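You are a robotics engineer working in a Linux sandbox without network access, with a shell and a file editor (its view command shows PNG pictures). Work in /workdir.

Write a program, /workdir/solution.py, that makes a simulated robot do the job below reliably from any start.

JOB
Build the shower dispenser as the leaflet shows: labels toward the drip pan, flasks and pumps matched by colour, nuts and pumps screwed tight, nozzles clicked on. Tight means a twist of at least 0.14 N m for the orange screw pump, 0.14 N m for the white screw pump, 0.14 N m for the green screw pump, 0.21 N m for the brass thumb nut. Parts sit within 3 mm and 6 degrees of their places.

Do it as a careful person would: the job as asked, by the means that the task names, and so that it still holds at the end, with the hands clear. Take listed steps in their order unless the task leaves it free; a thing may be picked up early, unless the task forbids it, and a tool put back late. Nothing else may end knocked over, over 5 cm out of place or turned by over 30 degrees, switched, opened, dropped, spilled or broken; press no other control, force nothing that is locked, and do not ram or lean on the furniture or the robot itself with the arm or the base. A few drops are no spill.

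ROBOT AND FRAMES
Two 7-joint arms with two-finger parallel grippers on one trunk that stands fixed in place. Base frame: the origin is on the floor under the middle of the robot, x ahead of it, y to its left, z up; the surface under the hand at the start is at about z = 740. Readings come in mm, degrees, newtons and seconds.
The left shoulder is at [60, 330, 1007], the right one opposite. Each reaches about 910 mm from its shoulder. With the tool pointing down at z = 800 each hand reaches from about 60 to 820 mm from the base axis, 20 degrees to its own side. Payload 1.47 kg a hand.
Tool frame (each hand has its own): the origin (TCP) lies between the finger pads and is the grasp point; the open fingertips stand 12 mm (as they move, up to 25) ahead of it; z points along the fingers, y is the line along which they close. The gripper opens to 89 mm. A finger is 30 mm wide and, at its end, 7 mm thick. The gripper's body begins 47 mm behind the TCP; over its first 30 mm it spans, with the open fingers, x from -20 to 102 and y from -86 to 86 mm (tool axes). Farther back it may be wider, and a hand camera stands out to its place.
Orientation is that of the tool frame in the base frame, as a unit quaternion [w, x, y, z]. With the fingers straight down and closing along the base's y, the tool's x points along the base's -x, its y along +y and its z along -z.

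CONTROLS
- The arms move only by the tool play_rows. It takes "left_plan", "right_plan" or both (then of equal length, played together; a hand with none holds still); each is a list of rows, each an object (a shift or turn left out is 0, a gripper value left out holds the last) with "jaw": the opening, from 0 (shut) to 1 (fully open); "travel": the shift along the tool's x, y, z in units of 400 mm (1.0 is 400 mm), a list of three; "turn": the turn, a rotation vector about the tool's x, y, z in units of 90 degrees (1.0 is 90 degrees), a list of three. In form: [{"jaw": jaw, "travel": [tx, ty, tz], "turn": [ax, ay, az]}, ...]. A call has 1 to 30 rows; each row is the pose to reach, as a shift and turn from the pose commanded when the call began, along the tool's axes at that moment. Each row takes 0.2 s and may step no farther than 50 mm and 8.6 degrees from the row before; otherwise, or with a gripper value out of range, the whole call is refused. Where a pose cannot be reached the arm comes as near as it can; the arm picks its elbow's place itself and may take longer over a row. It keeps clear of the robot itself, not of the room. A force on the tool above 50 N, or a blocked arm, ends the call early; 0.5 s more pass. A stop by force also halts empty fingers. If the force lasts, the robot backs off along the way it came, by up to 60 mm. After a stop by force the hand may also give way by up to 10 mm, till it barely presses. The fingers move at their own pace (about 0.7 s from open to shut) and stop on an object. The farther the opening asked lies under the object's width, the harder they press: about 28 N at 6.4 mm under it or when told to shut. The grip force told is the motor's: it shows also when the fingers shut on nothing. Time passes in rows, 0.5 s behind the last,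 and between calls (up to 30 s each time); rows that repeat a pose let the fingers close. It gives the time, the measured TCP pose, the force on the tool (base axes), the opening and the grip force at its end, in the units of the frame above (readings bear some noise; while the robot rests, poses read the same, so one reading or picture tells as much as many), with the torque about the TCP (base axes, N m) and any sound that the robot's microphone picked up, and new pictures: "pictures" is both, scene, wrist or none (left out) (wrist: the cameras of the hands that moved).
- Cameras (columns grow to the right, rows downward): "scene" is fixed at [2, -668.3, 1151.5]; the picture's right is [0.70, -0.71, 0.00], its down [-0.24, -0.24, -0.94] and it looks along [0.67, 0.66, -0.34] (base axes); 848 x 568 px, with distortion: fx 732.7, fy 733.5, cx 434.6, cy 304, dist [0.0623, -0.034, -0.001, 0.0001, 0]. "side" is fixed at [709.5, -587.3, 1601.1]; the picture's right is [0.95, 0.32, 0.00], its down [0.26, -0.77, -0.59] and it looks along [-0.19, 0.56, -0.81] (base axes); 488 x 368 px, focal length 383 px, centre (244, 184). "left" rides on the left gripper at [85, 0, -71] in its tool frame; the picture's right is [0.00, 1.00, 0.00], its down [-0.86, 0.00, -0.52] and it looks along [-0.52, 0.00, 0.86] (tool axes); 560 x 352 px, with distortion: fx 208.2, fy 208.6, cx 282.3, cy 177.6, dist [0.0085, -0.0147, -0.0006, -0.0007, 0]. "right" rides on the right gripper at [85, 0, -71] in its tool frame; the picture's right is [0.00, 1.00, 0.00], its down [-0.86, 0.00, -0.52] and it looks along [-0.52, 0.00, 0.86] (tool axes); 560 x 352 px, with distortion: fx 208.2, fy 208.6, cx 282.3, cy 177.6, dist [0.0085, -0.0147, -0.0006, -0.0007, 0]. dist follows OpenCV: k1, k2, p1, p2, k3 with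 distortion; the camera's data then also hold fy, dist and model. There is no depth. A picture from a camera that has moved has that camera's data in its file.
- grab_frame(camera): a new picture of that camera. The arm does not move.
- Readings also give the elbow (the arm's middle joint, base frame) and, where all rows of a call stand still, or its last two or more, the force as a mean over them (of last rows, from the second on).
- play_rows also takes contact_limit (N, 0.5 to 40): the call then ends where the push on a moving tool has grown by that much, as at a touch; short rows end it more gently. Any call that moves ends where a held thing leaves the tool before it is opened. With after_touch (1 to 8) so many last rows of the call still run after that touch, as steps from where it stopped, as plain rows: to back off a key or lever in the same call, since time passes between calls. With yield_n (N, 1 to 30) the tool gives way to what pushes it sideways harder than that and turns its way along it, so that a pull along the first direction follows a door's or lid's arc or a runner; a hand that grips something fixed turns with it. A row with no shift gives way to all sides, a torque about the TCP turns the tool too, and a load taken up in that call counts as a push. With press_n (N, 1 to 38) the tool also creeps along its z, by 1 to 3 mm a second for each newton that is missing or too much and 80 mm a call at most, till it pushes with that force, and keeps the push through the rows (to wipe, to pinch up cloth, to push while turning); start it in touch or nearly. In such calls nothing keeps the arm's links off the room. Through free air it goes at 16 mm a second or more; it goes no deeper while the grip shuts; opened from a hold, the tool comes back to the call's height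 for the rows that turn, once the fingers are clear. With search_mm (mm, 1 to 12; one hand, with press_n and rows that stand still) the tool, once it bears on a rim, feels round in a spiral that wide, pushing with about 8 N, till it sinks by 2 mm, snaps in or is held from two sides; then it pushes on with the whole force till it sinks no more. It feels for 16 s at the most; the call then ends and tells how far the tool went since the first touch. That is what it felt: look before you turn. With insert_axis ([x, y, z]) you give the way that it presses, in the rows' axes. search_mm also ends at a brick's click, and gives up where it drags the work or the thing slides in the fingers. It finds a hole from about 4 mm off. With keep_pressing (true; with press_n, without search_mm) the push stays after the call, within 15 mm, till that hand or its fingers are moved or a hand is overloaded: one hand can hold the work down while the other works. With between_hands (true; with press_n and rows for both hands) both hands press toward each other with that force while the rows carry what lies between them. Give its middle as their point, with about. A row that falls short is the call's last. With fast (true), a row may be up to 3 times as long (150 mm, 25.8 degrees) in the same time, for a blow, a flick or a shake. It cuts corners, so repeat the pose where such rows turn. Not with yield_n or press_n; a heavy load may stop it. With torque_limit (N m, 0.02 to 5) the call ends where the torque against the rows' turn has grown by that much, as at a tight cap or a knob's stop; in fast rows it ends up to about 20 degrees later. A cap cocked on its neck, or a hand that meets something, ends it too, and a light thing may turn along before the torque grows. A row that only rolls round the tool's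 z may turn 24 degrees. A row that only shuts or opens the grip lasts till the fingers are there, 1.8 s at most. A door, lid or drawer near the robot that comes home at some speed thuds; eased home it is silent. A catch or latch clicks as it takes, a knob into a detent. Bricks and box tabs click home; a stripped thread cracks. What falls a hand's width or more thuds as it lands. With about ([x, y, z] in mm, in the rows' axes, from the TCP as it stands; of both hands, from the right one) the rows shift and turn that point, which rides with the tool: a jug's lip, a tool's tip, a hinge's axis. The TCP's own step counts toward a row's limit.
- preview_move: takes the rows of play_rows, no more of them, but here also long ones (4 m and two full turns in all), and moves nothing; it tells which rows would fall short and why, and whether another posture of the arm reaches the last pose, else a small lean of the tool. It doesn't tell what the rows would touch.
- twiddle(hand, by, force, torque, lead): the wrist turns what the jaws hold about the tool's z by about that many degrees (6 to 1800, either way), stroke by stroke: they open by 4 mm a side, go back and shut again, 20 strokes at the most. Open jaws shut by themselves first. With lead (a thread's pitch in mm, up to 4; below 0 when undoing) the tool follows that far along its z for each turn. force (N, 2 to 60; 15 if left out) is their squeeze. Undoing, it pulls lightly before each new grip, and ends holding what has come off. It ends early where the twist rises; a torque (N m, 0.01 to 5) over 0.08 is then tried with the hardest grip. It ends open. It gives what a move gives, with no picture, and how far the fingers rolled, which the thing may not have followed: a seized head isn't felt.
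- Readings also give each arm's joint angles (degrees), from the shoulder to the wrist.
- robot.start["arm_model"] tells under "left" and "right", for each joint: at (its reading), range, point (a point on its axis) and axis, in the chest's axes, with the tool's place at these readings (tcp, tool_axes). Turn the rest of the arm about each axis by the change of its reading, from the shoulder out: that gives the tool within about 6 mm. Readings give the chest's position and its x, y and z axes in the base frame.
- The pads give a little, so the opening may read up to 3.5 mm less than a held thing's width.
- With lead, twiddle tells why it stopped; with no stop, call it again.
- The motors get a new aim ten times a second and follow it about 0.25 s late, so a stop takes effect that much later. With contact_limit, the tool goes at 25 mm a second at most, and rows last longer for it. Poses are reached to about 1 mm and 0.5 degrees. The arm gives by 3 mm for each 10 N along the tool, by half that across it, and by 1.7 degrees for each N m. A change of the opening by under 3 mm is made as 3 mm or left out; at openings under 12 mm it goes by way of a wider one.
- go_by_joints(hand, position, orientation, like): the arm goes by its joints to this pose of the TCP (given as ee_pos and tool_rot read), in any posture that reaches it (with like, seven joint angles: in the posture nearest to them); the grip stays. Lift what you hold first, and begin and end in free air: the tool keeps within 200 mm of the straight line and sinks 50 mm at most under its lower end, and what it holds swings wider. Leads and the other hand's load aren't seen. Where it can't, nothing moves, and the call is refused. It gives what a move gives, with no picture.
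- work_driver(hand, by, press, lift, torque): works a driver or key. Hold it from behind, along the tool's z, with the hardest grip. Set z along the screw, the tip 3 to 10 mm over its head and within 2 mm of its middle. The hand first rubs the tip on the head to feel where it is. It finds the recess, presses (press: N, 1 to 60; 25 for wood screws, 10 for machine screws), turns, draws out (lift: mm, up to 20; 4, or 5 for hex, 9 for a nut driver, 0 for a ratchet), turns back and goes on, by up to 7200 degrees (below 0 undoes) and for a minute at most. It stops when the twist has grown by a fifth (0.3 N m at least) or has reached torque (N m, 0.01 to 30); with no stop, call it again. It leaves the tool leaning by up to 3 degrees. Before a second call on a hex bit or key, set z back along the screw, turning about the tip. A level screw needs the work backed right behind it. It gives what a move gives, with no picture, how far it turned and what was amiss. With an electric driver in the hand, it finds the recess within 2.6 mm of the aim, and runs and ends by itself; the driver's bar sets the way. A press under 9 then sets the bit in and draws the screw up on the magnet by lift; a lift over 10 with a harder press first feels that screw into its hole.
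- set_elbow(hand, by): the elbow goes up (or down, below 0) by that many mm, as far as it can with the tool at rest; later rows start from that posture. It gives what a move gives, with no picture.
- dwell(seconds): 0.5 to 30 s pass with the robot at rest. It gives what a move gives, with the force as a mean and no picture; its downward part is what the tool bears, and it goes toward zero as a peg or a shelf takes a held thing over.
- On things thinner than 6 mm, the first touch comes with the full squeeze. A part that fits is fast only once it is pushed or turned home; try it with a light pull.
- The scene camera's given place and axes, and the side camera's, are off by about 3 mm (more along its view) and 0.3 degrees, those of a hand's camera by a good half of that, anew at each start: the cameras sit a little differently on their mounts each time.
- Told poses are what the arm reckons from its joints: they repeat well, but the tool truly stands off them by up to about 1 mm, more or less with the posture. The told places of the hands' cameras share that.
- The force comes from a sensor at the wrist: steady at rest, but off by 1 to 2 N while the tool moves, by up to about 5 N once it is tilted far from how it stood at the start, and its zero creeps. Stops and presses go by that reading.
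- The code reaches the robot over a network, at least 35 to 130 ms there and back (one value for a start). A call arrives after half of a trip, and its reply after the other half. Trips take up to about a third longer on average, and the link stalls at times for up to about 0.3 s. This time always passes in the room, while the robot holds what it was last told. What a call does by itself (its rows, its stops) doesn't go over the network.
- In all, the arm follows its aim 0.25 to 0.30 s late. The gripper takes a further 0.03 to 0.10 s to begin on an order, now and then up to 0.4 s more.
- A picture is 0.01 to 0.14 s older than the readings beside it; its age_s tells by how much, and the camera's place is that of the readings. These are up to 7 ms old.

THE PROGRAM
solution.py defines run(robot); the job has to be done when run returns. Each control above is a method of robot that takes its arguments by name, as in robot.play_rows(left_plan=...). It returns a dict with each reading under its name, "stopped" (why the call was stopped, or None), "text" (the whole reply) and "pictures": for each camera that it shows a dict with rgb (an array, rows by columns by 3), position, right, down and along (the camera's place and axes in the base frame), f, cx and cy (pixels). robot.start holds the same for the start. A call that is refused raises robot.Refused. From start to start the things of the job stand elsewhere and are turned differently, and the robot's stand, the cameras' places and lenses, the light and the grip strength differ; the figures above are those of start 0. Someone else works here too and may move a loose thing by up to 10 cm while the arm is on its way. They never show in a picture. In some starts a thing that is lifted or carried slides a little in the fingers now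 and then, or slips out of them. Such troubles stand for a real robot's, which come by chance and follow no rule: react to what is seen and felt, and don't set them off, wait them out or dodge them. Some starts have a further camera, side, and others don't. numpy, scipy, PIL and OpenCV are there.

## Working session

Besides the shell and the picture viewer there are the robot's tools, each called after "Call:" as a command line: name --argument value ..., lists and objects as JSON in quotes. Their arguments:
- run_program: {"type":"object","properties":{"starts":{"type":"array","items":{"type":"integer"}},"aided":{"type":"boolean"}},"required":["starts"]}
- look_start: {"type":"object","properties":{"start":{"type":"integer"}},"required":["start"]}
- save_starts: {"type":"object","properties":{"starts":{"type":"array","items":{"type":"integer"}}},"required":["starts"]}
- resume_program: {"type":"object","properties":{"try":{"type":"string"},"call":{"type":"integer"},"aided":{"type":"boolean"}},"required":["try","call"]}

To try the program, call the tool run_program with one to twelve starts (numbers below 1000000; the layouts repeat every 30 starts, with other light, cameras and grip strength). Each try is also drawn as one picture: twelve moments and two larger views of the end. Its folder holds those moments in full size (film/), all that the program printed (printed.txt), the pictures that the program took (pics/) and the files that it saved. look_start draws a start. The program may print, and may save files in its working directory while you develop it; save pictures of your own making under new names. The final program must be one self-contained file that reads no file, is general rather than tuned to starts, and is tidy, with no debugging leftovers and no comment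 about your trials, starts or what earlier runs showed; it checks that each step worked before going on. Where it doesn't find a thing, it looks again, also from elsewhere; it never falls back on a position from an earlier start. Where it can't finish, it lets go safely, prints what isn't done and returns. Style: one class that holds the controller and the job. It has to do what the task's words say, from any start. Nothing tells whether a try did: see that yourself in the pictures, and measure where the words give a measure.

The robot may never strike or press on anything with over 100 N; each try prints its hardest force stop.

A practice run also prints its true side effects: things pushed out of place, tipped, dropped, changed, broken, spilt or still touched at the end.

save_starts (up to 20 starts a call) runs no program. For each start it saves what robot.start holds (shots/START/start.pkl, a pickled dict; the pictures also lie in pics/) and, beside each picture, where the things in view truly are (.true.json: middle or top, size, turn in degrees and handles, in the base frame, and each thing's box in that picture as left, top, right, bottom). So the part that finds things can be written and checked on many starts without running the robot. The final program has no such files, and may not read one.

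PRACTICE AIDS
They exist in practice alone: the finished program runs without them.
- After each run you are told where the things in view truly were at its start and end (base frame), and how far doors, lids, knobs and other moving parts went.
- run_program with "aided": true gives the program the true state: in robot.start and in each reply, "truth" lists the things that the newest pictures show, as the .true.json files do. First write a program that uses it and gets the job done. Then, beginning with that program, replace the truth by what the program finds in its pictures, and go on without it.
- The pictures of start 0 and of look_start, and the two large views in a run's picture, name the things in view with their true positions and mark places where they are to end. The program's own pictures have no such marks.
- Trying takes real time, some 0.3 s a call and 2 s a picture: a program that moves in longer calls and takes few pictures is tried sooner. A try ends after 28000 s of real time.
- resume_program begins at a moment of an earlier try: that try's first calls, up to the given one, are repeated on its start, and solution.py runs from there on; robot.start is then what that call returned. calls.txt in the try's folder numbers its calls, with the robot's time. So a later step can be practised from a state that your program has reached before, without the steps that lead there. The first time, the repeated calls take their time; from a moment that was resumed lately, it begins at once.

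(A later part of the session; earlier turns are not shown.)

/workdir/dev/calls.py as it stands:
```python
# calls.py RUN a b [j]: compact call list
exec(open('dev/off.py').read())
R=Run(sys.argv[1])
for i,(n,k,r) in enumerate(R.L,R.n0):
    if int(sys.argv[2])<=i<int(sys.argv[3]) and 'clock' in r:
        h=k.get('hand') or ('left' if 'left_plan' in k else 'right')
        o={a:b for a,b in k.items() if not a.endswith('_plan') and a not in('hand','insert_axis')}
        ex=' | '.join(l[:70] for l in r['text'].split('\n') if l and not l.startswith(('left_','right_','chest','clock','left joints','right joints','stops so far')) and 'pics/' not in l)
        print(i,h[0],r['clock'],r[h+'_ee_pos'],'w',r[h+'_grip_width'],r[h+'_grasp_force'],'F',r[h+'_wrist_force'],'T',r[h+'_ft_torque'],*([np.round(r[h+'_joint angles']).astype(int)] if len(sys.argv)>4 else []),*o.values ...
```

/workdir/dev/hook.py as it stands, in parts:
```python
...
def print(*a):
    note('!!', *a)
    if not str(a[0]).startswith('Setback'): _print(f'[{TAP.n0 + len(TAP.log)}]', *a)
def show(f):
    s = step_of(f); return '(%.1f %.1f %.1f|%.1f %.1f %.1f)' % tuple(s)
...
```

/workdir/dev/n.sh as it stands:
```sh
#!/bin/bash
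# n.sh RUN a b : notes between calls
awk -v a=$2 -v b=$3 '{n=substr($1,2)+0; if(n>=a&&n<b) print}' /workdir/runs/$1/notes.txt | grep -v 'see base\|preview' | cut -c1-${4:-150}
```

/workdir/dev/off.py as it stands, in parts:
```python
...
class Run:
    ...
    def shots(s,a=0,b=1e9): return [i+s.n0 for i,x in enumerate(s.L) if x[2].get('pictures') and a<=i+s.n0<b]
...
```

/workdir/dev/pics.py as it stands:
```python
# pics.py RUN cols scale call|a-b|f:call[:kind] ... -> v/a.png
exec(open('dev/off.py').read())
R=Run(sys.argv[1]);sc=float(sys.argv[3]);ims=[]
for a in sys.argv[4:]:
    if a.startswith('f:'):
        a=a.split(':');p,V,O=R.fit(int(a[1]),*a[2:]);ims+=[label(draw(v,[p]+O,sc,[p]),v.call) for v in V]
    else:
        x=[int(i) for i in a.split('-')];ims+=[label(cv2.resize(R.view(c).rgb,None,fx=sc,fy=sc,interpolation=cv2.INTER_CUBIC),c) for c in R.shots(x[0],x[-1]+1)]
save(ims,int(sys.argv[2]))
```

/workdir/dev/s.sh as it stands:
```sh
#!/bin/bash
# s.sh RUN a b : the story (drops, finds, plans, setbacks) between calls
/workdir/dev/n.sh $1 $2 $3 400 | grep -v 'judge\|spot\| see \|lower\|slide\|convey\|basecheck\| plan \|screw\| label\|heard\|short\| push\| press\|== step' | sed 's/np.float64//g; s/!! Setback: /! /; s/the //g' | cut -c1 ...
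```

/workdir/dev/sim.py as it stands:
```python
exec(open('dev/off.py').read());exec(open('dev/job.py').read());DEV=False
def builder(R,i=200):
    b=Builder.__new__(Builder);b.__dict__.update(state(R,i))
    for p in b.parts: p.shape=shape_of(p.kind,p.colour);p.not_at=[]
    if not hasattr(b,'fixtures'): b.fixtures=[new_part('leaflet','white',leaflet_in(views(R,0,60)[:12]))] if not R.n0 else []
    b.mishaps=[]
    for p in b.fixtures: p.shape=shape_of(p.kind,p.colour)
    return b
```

```bash
cd /workdir && sh dev/s.sh 038_start74 0 2000 170 | head -90; grep -c . runs/038_start74/notes.txt
```

```text
[42]  grip 42.2 (0.2 0.3 0.1|-0.2 -0.2 0.3)
[67]  grip 6.1 (-0.1 0.3 -0.1|0.1 -0.1 0.1)
[92]  grip 44.1 (0.1 0.1 0.2|-0.0 -0.3 0.2)
[126]  grip 44.1 (-0.2 0.1 0.0|0.0 0.2 -0.1)
[151]  grip 44.1 (-0.0 0.5 0.6|-0.1 -0.0 0.0)
[176]  grip 22.8 (0.5 0.2 -0.4|0.2 0.1 -0.0)
[202]  grip 22.8 (0.4 -0.3 -0.2|-0.1 0.2 0.0)
[228]  grip 38.0 (-0.1 -0.0 -0.3|0.2 0.0 -0.1)
[267]  grip 27.4 (0.6 -0.3 0.4|0.0 0.1 0.0)
[289]  grip 28.1 (-0.3 0.1 -0.3|-0.3 -0.0 0.1)
[312] ! nut is not where it was.
[345] found nut (454.0 -316.6 740.0|0.0 0.0 -44.2) 0 [ 454.   -316.56  750.  ] 0.74
[358]  grip 27.7 (-0.5 0.5 -0.4|0.1 0.1 -0.1)
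[380]  grip 27.4 (0.5 0.0 0.3|0.0 -0.0 -0.0)
[404]  grip 31.9 (0.5 0.4 0.4|0.1 -0.1 -0.1)
[428]  grip 31.5 (-0.3 -0.2 -0.2|-0.0 0.1 0.3)
[447]  grip 31.5 (-0.4 0.0 -0.3|-0.1 -0.1 -0.2)
[493] ! white pump does not go on.
[535] found white pump (669.3 -360.7 821.9|0.0 0.0 0.0) 0 [ 669.28 -360.71  830.9 ] 0.82
[548]  grip 31.9 (0.1 0.1 0.2|0.1 -0.1 0.0)
[572]  grip 31.5 (0.2 -0.1 -0.2|-0.1 0.2 -0.0)
[591]  grip 31.9 (-0.4 -0.1 -0.2|0.0 0.0 0.2)
[618]  grip 31.5 (-0.2 -0.2 0.4|-0.1 0.0 0.0)
[637]  grip 22.8 (-0.0 0.3 -0.1|0.0 -0.3 -0.1)
[679]  grip 22.8 (0.3 -0.0 -0.7|0.0 0.1 -0.2)
[733]  grip 22.8 (-0.0 0.1 0.3|0.1 -0.1 0.0)
[736] SLIP from (583.3 -299.4 740.0|0.0 0.0 7.8) at (572.5 -151.8 902.9|-0.2 -0.2 2.6) to (568.9 -101.9 920.4|-0.0 -0.1 1.0) stopped in row 11 (right hand): held thing le
[736] ! nozzle slipped out of fingers.
[769] found nozzle (576.1 -66.9 771.5|159.4 22.2 52.7) 142 [581.57 -67.78 764.36] 0.38
[820] found nozzle (571.0 -0.2 760.6|57.8 116.6 32.7) 127 [578.24   0.3  755.2 ] 0.55
[820] holds 0
[820] ! nozzle is out of reach.
[856] found nozzle (575.4 -1.2 748.8|-33.0 4.2 -11.9) 33 [576.54   3.64 756.32] 0.44
[856] holds 0
[856] ! nozzle is out of reach.
[887] found nozzle (577.7 7.6 768.6|84.8 11.2 -2.5) 85 [578.64  -1.28 769.29] 0.53
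[887] holds 0
[888] shove (577.1 8.0 768.6|84.7 12.0 -1.7) by [21.15  6.06  0.  ] from (506.6 -0.8 801.1|18.3 149.0 -4.9) 30
[924] found nozzle (595.5 9.1 768.3|79.7 9.2 -1.5) 80 [596.39   0.31 769.78] 0.41
[974] found nozzle (571.9 5.5 751.4|60.2 74.8 -46.9) 92 [575.07  -2.97 751.02] 0.44
[974] ! nozzle does not stand yet.
[974] holds 0
[974] ! nozzle is out of reach.
[1010] found nozzle (581.7 -74.5 768.1|-84.2 10.2 3.3) 85 [582.48 -65.53 768.88] 0.37
[1057] found nozzle (556.8 -49.2 782.5|126.2 -97.3 -33.9) 151 [552.43 -49.03 774.64] 0.71
[1057] holds 0
[1057] ! nozzle is out of reach.
[1090] found nozzle (560.7 -67.1 760.9|0.0 0.0 -63.4) 0 [560.75 -67.14 769.86] 0.34
[1137] found nozzle (561.1 -47.6 775.2|82.4 -55.3 -66.2) 92 [552.35 -49.58 774.88] 0.49
[1137] holds 0
[1138] shove (561.4 -47.2 775.2|82.7 -54.6 -65.6) by [ -5.32 -21.35   0.  ] from (520.6 5.4 800.8|17.1 139.1 -6.2) 40
[1179] found nozzle (557.2 -47.0 772.6|83.3 -64.4 -71.4) 96 [548.22 -47.56 771.7 ] 0.72
[1179] ! nozzle does not stand yet.
[1179] holds 24
[1181] lay (482.1 226.2 742.9|14.3 -8.3 -59.6) 16 tilts 41 40
[1189]  grip 47.5 (-0.1 1.4 -1.3|0.1 0.1 -0.5)
[1191] ! nozzle did not come between fingers.
[1223] found nozzle (558.4 -56.2 774.6|-34.4 115.7 -115.2) 92 [562.38 -64.33 774.34] 0.3
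[1272] found nozzle (559.7 -49.0 770.1|77.3 -61.3 -76.0) 89 [550.72 -49.39 770.27] 0.91
[1272] holds 10
[1275] lay (465.0 250.0 745.1|0.0 0.0 120.0) 0 tilts 51 39
[1279] ! nozzle is not where it was.
[1279] unfold [-41.7, -28.2, 87.6, 147.1, 41.8, -7.6, 15.6]
[1283] unfolded [-11.2, -25.1, -0.5, 119.4, -0.1, 85.7, -151.4] 
[1315] found nozzle (557.9 -66.2 780.8|29.7 -56.4 -64.1) 60 [550.2  -65.16 785.31] 0.37
[1365] found nozzle (559.7 -49.0 768.0|75.9 -62.1 -74.4) 89 [550.71 -49.43 768.14] 0.96
[1365] holds 6
[1366] lay (465.0 250.0 745.3|-0.0 -0.1 120.0) 0 tilts 51 39
[1374]  grip 58.1 (0.7 0.6 -4.1|0.1 -0.1 0.1)
[1376] ! nozzle did not come between fingers.
[1409] found nozzle (578.3 -70.8 766.9|-77.8 149.0 49.0) 147 [576.7  -66.2  759.36] 0.45
[1409] holds 0
[1409] ! nozzle is out of reach.
[1443] found nozzle (578.6 -171.4 744.4|-16.6 25.3 -91.5) 27 [ 582.62 -172.38  752.45] 0.3
[1497] found nozzle (574.5 -67.1 763.1|41.7 -174.5 -1.6) 179 [574.39 -67.   754.11] 0.42
[1497] Traceback (most recent call last):
  File "solution.py", line 2003, in run
    if not b.persist(b.install, *step): print('FAILED step', i); break
           ~~~~~~~~~^^^^^^^^^^^^^^^^^^
  File "solution.py", line 1908, in persist
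    action(*details)
    ~~~~~~^^^^^^^^^^
  File "solution.py", line 1883, in install
    self.recover()
    ~~~~~~~~~~~~^^
  File "solution.py", line 1704, in recover
    views = self.find(part)
  File "solution.py", line 1404, in find
    if DEV and len(part.not_at) > 5: raise SystemExit("lost")  # dev
                                     ^^^^^^^^^^^^^^^^^^^^^^^^
1347
```

```bash
cd /workdir && python3 dev/pics.py 038_start74 3 1 737-822 && ls runs/038_start74 && python3 - <<'E'
exec(open('dev/sim.py').read())
R=Run('038_start74');print(R.shots(737,822))
b=builder(R,15);print(show(b.base.pose))
E
```

```text
calls.txt
cps.pkl
film
film.png
log.pkl
notes.txt
pics
printed.txt
solution.py
[740, 743, 746, 749, 753, 758, 763, 768, 773, 775, 777, 779, 781, 784, 788, 790, 792, 795, 797, 801, 805, 811, 815, 819]
(540.1 -34.4 738.8|-0.0 -0.1 1.0)
```

View /workdir/v/a.png

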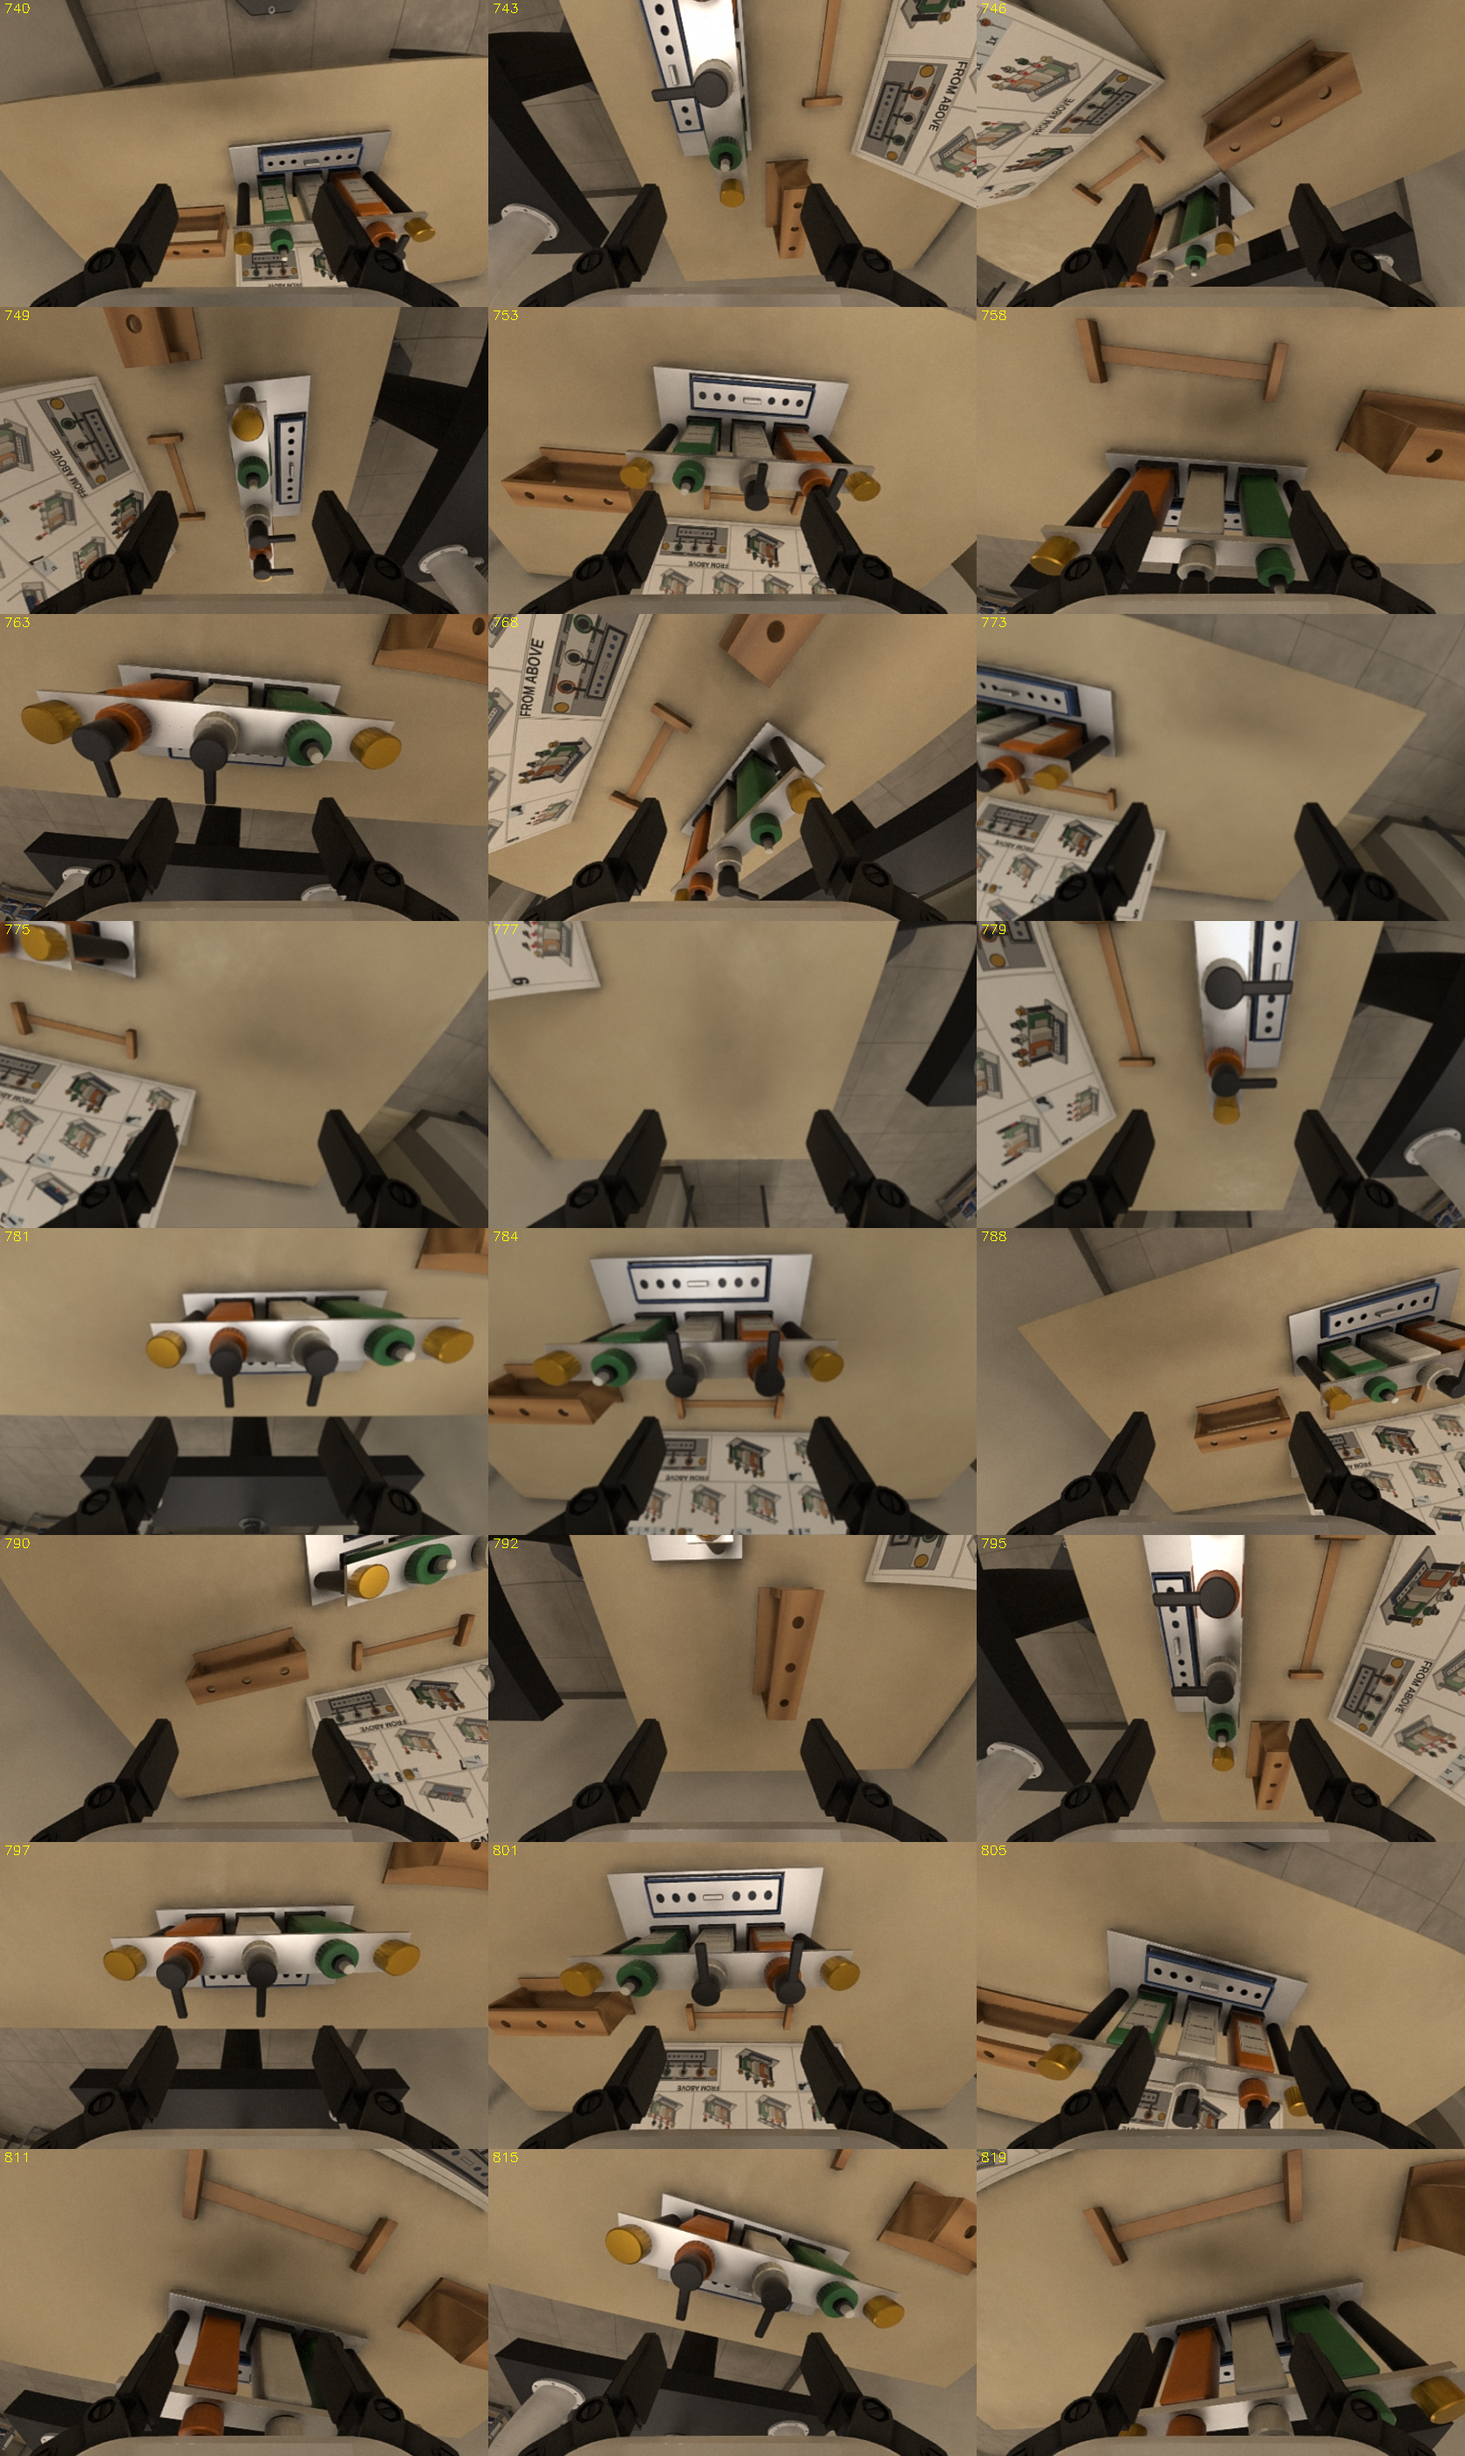

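```bash
cd /workdir && python3 dev/pics.py 038_start74 3 1 890-924 1040-1057 1255-1272 1378-1392 && python3 dev/calls.py 038_start74 734 738 | cut -c1-330;python3 dev/calls.py 038_start74 887 893 | cut -c1-250; sed -n 1,218p dev/vis3.py
```

```text
734 r 1861.7 [580.6, -299.2, 795.0] w 22.8 27.9 F [-0.1, 0.7, -0.1] T [-0.07, 0.02, -0.04] 10 
735 r 1864.4 [570.1, -151.9, 932.4] w 0.0 22.9 F [-0.2, 0.4, 0.2] T [-0.03, 0.01, -0.04] heard: thud | stopped in row 11 (right hand): the held thing left the tool; the comm
737 r 1865.4 [569.6, -152.2, 953.6] w 0.0 22.7 F [-0.1, 0.7, -0.3] T [-0.08, 0.02, -0.04] 
888 r 2256.1 [649.5, -1.9, 957.4] w 88.9 0.0 F [-0.6, 0.8, 0.7] T [-0.11, -0.03, -0.02] 
889 r 2260.0 [553.6, -1.4, 957.9] w 0.0 22.5 F [-0.5, 0.7, 0.1] T [-0.09, 0.0, -0.02] 
890 r 2262.2 [506.7, -1.0, 956.8] w 0.0 22.4 F [-0.3, 0.7, 0.3] T [-0.08, 0.04, -0.07] 
891 r 2269.1 [506.5, -0.7, 800.4] w 0.0 22.7 F [-0.7, 0.9, 0.3] T [-0.1, 0.02, -0.07] 6 
892 r 2270.7 [528.2, 5.6, 800.6] w 0.0 22.6 F [-0.7, 0.8, 0.4] T [-0.09, 0.01, -0.06] 7 


# --------------------------------------------------------------- search for a fallen part

REVERSIBLE, PALE = ("sleeve", "yoke"), ("white", "steel")
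OPEN_ENDS, HOLLOW = {"pan": 1, "nut": -1}, 0.07  # the shade varies by more than this at an open end
FLIPS = [twist([0, 0, 0, *180 * axis]) for axis in np.eye(3)]
LOOKALIKES = {"flask": [pose(yaw=30), pose(yaw=60)],
              "nozzle": [twist([0, 0, 0, *turn * unit(np.array([-30, 0, 5]))]) for turn in range(30, 360, 30)],
              "nut": [pose(yaw=yaw) @ twist([0, 0, 0, 90, 0, 0]) for yaw in range(0, 360, 30)]}
SPACE = np.stack(np.meshgrid(np.arange(372, 880, 6), np.arange(-600, 600, 6), TABLE_Z + np.arange(4, 170, 7),
                             indexing="ij"), -1).astype(float)


def clues_in(view, colours, others):
    """How far away the known things are in a view, and how much each pixel speaks for a further
    thing of each of the colours (the maps lie one under another)."""
    camera, lens, size = view.tool @ view.mount, view.lens, view.image.shape[1::-1]
    v, u = np.mgrid[1:size[1]:2, 1:size[0]:2]
    rays = unit(np.dstack([(u - lens["cx"]) / lens["f"], (v - lens["cy"]) / lens["f"], 1 + 0 * u])) @ camera[:3, :3].T
    depth, shown, owner = (found.reshape(*u.shape, -1) for found in cast(others, camera[:3, 3], rays.reshape(-1, 3)))
    x, y, _ = np.moveaxis(camera[:3, 3] + rays * (camera[2, 3] - TABLE_Z) / (-rays[..., 2:]).clip(1e-3), -1, 0)
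    known = (owner[..., 0] >= 0) | (380 < x) & (x < 900) & (abs(y) < 590)
    kinds = np.array([other.kind for other in others] + ["table"])[owner[..., 0]]
    masks, maps = colour_masks(view), []
    for colour in colours:
        alike = (owner[..., 0] >= 0) & (np.linalg.norm((shown - np.log(COLOURS[colour])) @ TONES.T, axis=-1) < 0.45)
        alike |= (kinds == "leaflet") | (kinds == "flask") & (colour in PALE)
        pro, con = (cv2.resize(np.float32(np.where(known, sure, unsure) * ~ndimage.binary_dilation(alike)), size)
                    for sure, unsure in ((1, 0.2), (0.25, 0.2) if colour in PALE else (0.5, 0.3)))
        maps.append(cv2.GaussianBlur(pro * masks[colour] - con * (masks[None] - masks[colour]), (0, 0), 0.7))
    return Record(view=view, camera=camera, maps=np.vstack(maps),
                  depth=cv2.resize(np.float32(depth), size, interpolation=cv2.INTER_NEAREST))


def read_clue(clue, points, layers=0):
    """What a view says of points, how much that counts, and the directions in which it sees them."""
    local = carry(inverse(clue.camera), points)
    distance, pixels = np.linalg.norm(local, axis=-1), project(clue.view, local)
    seen = in_picture(clue.view, local) & (distance < pick_pixels(clue.depth, pixels, cv2.INTER_NEAREST) + 4)
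    pixels[..., 1] += layers * len(clue.depth)
    return pick_pixels(clue.maps, pixels), seen * (250 / distance.clip(100)) ** 2, local / distance[..., None]


def spots_in(clues, barred):
    """The places in space, other than the barred ones, where the views speak most for a further thing."""
    places = SPACE.reshape(len(SPACE), -1, 3)
    total, votes = np.zeros(places.shape[:2]), 0.3
    for clue in clues:
        said, weight, _ = read_clue(clue, places)
        total, votes = total + said * weight.clip(0, 1.5), votes + weight.clip(0, 1.5)
    found = ndimage.gaussian_filter((total / votes).reshape(SPACE.shape[:3]), 1)
    spots = list(barred)
    for _ in range(3):
        for spot in spots:
            found[np.linalg.norm((SPACE - spot)[..., :2], axis=-1) < 40] = 0
        if found.max() > 0.08:
            spots.append(SPACE[np.unravel_index(found.argmax(), found.shape)])
            note("  spot", spots[-1], round(found.max(), 2))  # dev
    return spots[len(barred):]


def skin_of(part, colours):
    """Points all over a part's outside, their normals (as long as their areas are large) and colours."""
    shape = np.array(block(0, 0, 0, 19.5, 42, 170, "blue")) if part.kind == "pan" else part.shape
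    shape = shape[shape[:, 6] > 0.5]
    spacing, found = np.sqrt((shape[:, HALF] * np.roll(shape[:, HALF], 1, 1)).sum() / 18), []
    for solid, axis, side in itertools.product(shape, range(3), (-1, 1)):
        half = solid[HALF]
        counts = np.where(np.arange(3) == axis, 1, np.ceil(2 * half / spacing))
        grid = np.stack(np.meshgrid(*[(2 * np.arange(count) + 1) / count - 1 for count in counts]), -1).reshape(-1, 3)
        normals = 0 * grid + side * np.eye(3)[axis]
        grid, area = grid + normals, 4 * half.prod() / half[axis] / len(grid)
        if solid[ROUND]:
            grid[:, :2], area = unit(grid[:, :2]) * abs(grid[:, :2]).max(1, keepdims=True), area * np.pi / 4
            normals = normals if axis == 2 else grid * [1, 1, 0]
        layer = np.argmin([abs(solid[COLOUR] - np.log(COLOURS[colour])).sum() for colour in colours])
        found.append(np.c_[solid[MIDDLE] + grid * half, normals * area, np.full(len(grid), layer)])
    found = np.vstack(found)
    found = found[distance_to(shape, found[:, :3] + 0.5 * unit(found[:, 3:6])) > 0]
    return found[:, :3], found[:, 3:6], found[:, 6]


def voxels_of(points):
    return *cells_of(points), ((points[..., 2] - TABLE_Z) // 5).astype(int).clip(0, 39)


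def relief_of(things):
    """For each cell of the space over the table, the level of the top that lies next under it."""
    tops = np.zeros((*AREA.shape[:2], 40), np.float32)
    points = np.vstack([surface(thing, CELL - 0.5) for thing in things])
    np.maximum.at(tops, voxels_of(points), points[:, 2])
    tops[..., :-1] *= tops[..., 1:] == 0
    return np.maximum.accumulate(tops, 2).clip(TABLE_Z)


def fall_of(points, relief):
    """How far sets of points would fall, or have to rise out of the table."""
    heights = points[..., 2]
    return (heights - relief[voxels_of(points + 6 * UP)]).min(-1).clip(0) + (heights.min(-1) - TABLE_Z).clip(None, 0)


def best_cover(spot, skin, clues, relief, stance):
    """The two resting poses at a spot whose outlines cover most of a part's colour, bred from random ones."""
    chance, (points, normals, layers) = np.random.default_rng(0), skin
    middle = points.mean(0)
    points = points - middle
    radii = np.sqrt((points ** 2).sum(1).mean() - points.var(0))

    def rate(turns, places):
        axes, total = turns.as_matrix().transpose(0, 2, 1), 0
        placed = points @ axes + places[:, None]
        places[:, 2] -= (fall := fall_of(placed, relief))
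        for clue in clues:
            said, weight, rays = read_clue(clue, placed - fall[:, None, None] * UP, layers)
            total = total + (said * weight * (-(normals @ (axes @ clue.camera[:3, :3]) * rays).sum(-1)).clip(0)).sum(1)
        return total

    count, kept, young = 1200, 12, 16
    angles = chance.uniform(0, 360, (count, 3))
    angles[:, 1:] = {"upright": 0, "level": angles[:, 1:] // 90 * 90, "any": angles[:, 1:]}[stance]
    turns = Rotation.from_euler("ZXZ", angles, degrees=True)
    places = spot - turns.apply(chance.choice(points, count)) * [0.9, 0.9, 0.5]
    best = np.argsort(rate(turns, places))[-kept:]
    for size in 8 * 0.8 ** np.arange(12):
        parents, share = np.repeat(best, young), size * (np.arange(kept * young)[:, None] % young > 0)
        steps = share * chance.normal(size=(kept * young, 7)) * (chance.random((kept * young, 7)) < 0.6)
        turns = (Rotation.from_rotvec(0.7 * steps[:, 6:] * UP / radii.mean()) * turns[parents]
                 * Rotation.from_rotvec(0.7 * steps[:, 3:6] / radii * (stance == "any")))
        places = places[parents] + steps[:, :3]
        scores = rate(turns, places)
        best = young * np.arange(kept) + scores.reshape(kept, young).argmax(1)
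    return [(scores[index], twist([*places[index], *turns[index].as_rotvec(degrees=True)]) @ pose(*-middle))
            for index in best[np.argsort(-scores[best])[[0, 3]]]]


def any_way(part, shift):
    """All six freedoms of a part, with the turns about its middle."""
    corners = corners_of(part.shape).reshape(-1, 3)
    middle, size = part.shape[0, MIDDLE], np.ptp(corners, axis=0) ** 2 / 4
    turns = np.diag((50 * shift / np.sqrt(size.sum() - size)).clip(0, 5 * shift))
    turns[2] *= OUTLINES[part.kind][1] > 0
    return np.vstack([np.c_[shift * np.eye(3), np.zeros((3, 3))], np.c_[np.radians(np.cross(middle, turns)), turns]])


def turned_over(part):
    return part.pose @ pose(z=corners_of(part.shape)[..., 2].max()) @ FLIPS[0]


def set_upright(part, views, others):
    """Makes a pose that is all but upright exactly so."""
    middle, corners = pose(*part.shape[0, MIDDLE]), corners_of(part.shape)
    if part.kind in REVERSIBLE and tilt_of(part.pose) > 90:
        part.pose = turned_over(part)
    upright = pose(*middle_of(part), yaw_of(part.pose)) @ inverse(middle)
    if abs(carry(upright, corners) - carry(part.pose, corners)).max() < 3:
        part.pose = upright
        if abs(upright[2, 3] - TABLE_Z) < 3:
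            part.pose[2, 3] = TABLE_Z
        fit(part, views_of(part, views, 4, others), others, on_table(part, 1))


def unevenness(part, end, views, others):
    """How much the shade varies over the middle of a part's top (end 1) or foot (-1)."""
    height = corners_of(part.shape)[..., 2].max() * (end > 0)
    reach = 0.85 * part.shape[0, 4] * (0.7 if part.shape[0, ROUND] else 1)
    x, y = np.meshgrid(*[np.linspace(-reach, reach, 15)] * 2)
    points, found = carry(part.pose, np.dstack([x, y, 0 * x + height])), []
    trend = np.c_[np.ones(x.size), x.ravel(), y.ravel()]
    for view in views:
        camera = view.tool @ view.mount
        rays, local = (points - camera[:3, 3]).reshape(-1, 3), carry(inverse(camera), points)
        if (unit(rays) @ part.pose[:3, 2] * end < -0.35).all() and in_picture(view, local).all():
            if (cast(scenery(view, part, others), camera[:3, 3], unit(rays))[2][:, 0] == 0).all():
                shade = np.log(pick_pixels(view.image, project(view, local)).mean(-1) + 4).ravel()
                found.append(np.std(shade - trend @ np.linalg.lstsq(trend, shade, rcond=None)[0]))
    return np.median(found) if found else HOLLOW


def locate(part, views, others, everywhere=True):
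    """Looks for a part in any pose, where it is thought to be or everywhere; tells how well the best fits."""
    colours = [part.colour] + ["black", "white"] * (part.kind == "pump")
    clues = {id(view): clues_in(view, colours, others) for view in views}
    skin, relief, middle = skin_of(part, colours), relief_of(others), pose(*part.shape[0, MIDDLE])

    def near(place):
        part.pose = place
        return views_of(part, views, 5, others)

    def judge(place):
        shots = near(place)
        for shift in (2.5, 0.8):
            freedoms = on_table(part, shift, shift) if tilt_of(place) < 0.1 else any_way(part, shift)
            quality = fit(part, shots, others, freedoms)
        edges = sum((found.weight * (abs(found.offset) < 0.9) - 0.15).sum() for view in shots
                    if (found := trace(view, part, others, 2)))
        share = np.nan_to_num(colour_share(part, shots, others), nan=0.3)
        note("  judge", show(part.pose), f"tilt {tilt_of(part.pose):.0f} q{quality:.2f} e{edges:.0f} s{share:.2f}")  # dev
        tilt, fall = tilt_of(part.pose), fall_of(carry(part.pose, skin[0]), relief)
        likely = (1 + 0.12 * (tilt < 0.1)) / (1 + (fall / 10) ** 2)
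        return Record(merit=edges * quality * min(share, 0.5) * likely, quality=quality * (share > 0.2), pose=part.pose)

    part.pose = pose(z=-fall_of(carry(part.pose, skin[0]), relief)) @ part.pose
    guesses, spots = [part.pose], [middle_of(part)] + (spots_in(clues.values(), part.not_at[-3:]) if everywhere else [])
    spots = [(spot, shown) for spot in spots
             if (shown := [clues[id(view)] for view in near(pose(*spot) @ inverse(middle))])]
    for stance in ("upright", "level", "any"):
        covers = [cover for spot, shown in spots for cover in best_cover(spot, skin, shown, relief, stance)]
        guesses += [place for _, place in sorted(covers, key=lambda cover: -cover[0])[:3]]
    best = max(map(judge, guesses), key=lambda guess: guess.merit)
    for turns in (LOOKALIKES.get(part.kind, []), FLIPS):
        best = max([best] + [judge(best.pose @ middle @ turn @ inverse(middle)) for turn in turns],
                   key=lambda guess: guess.merit)
    shots, end = near(best.pose), OPEN_ENDS.get(part.kind)
    if end and unevenness(part, end, shots, others) < unevenness(part, -end, shots, others):
        judge(turned_over(part))
    set_upright(part, views, others)
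    return best.quality
```

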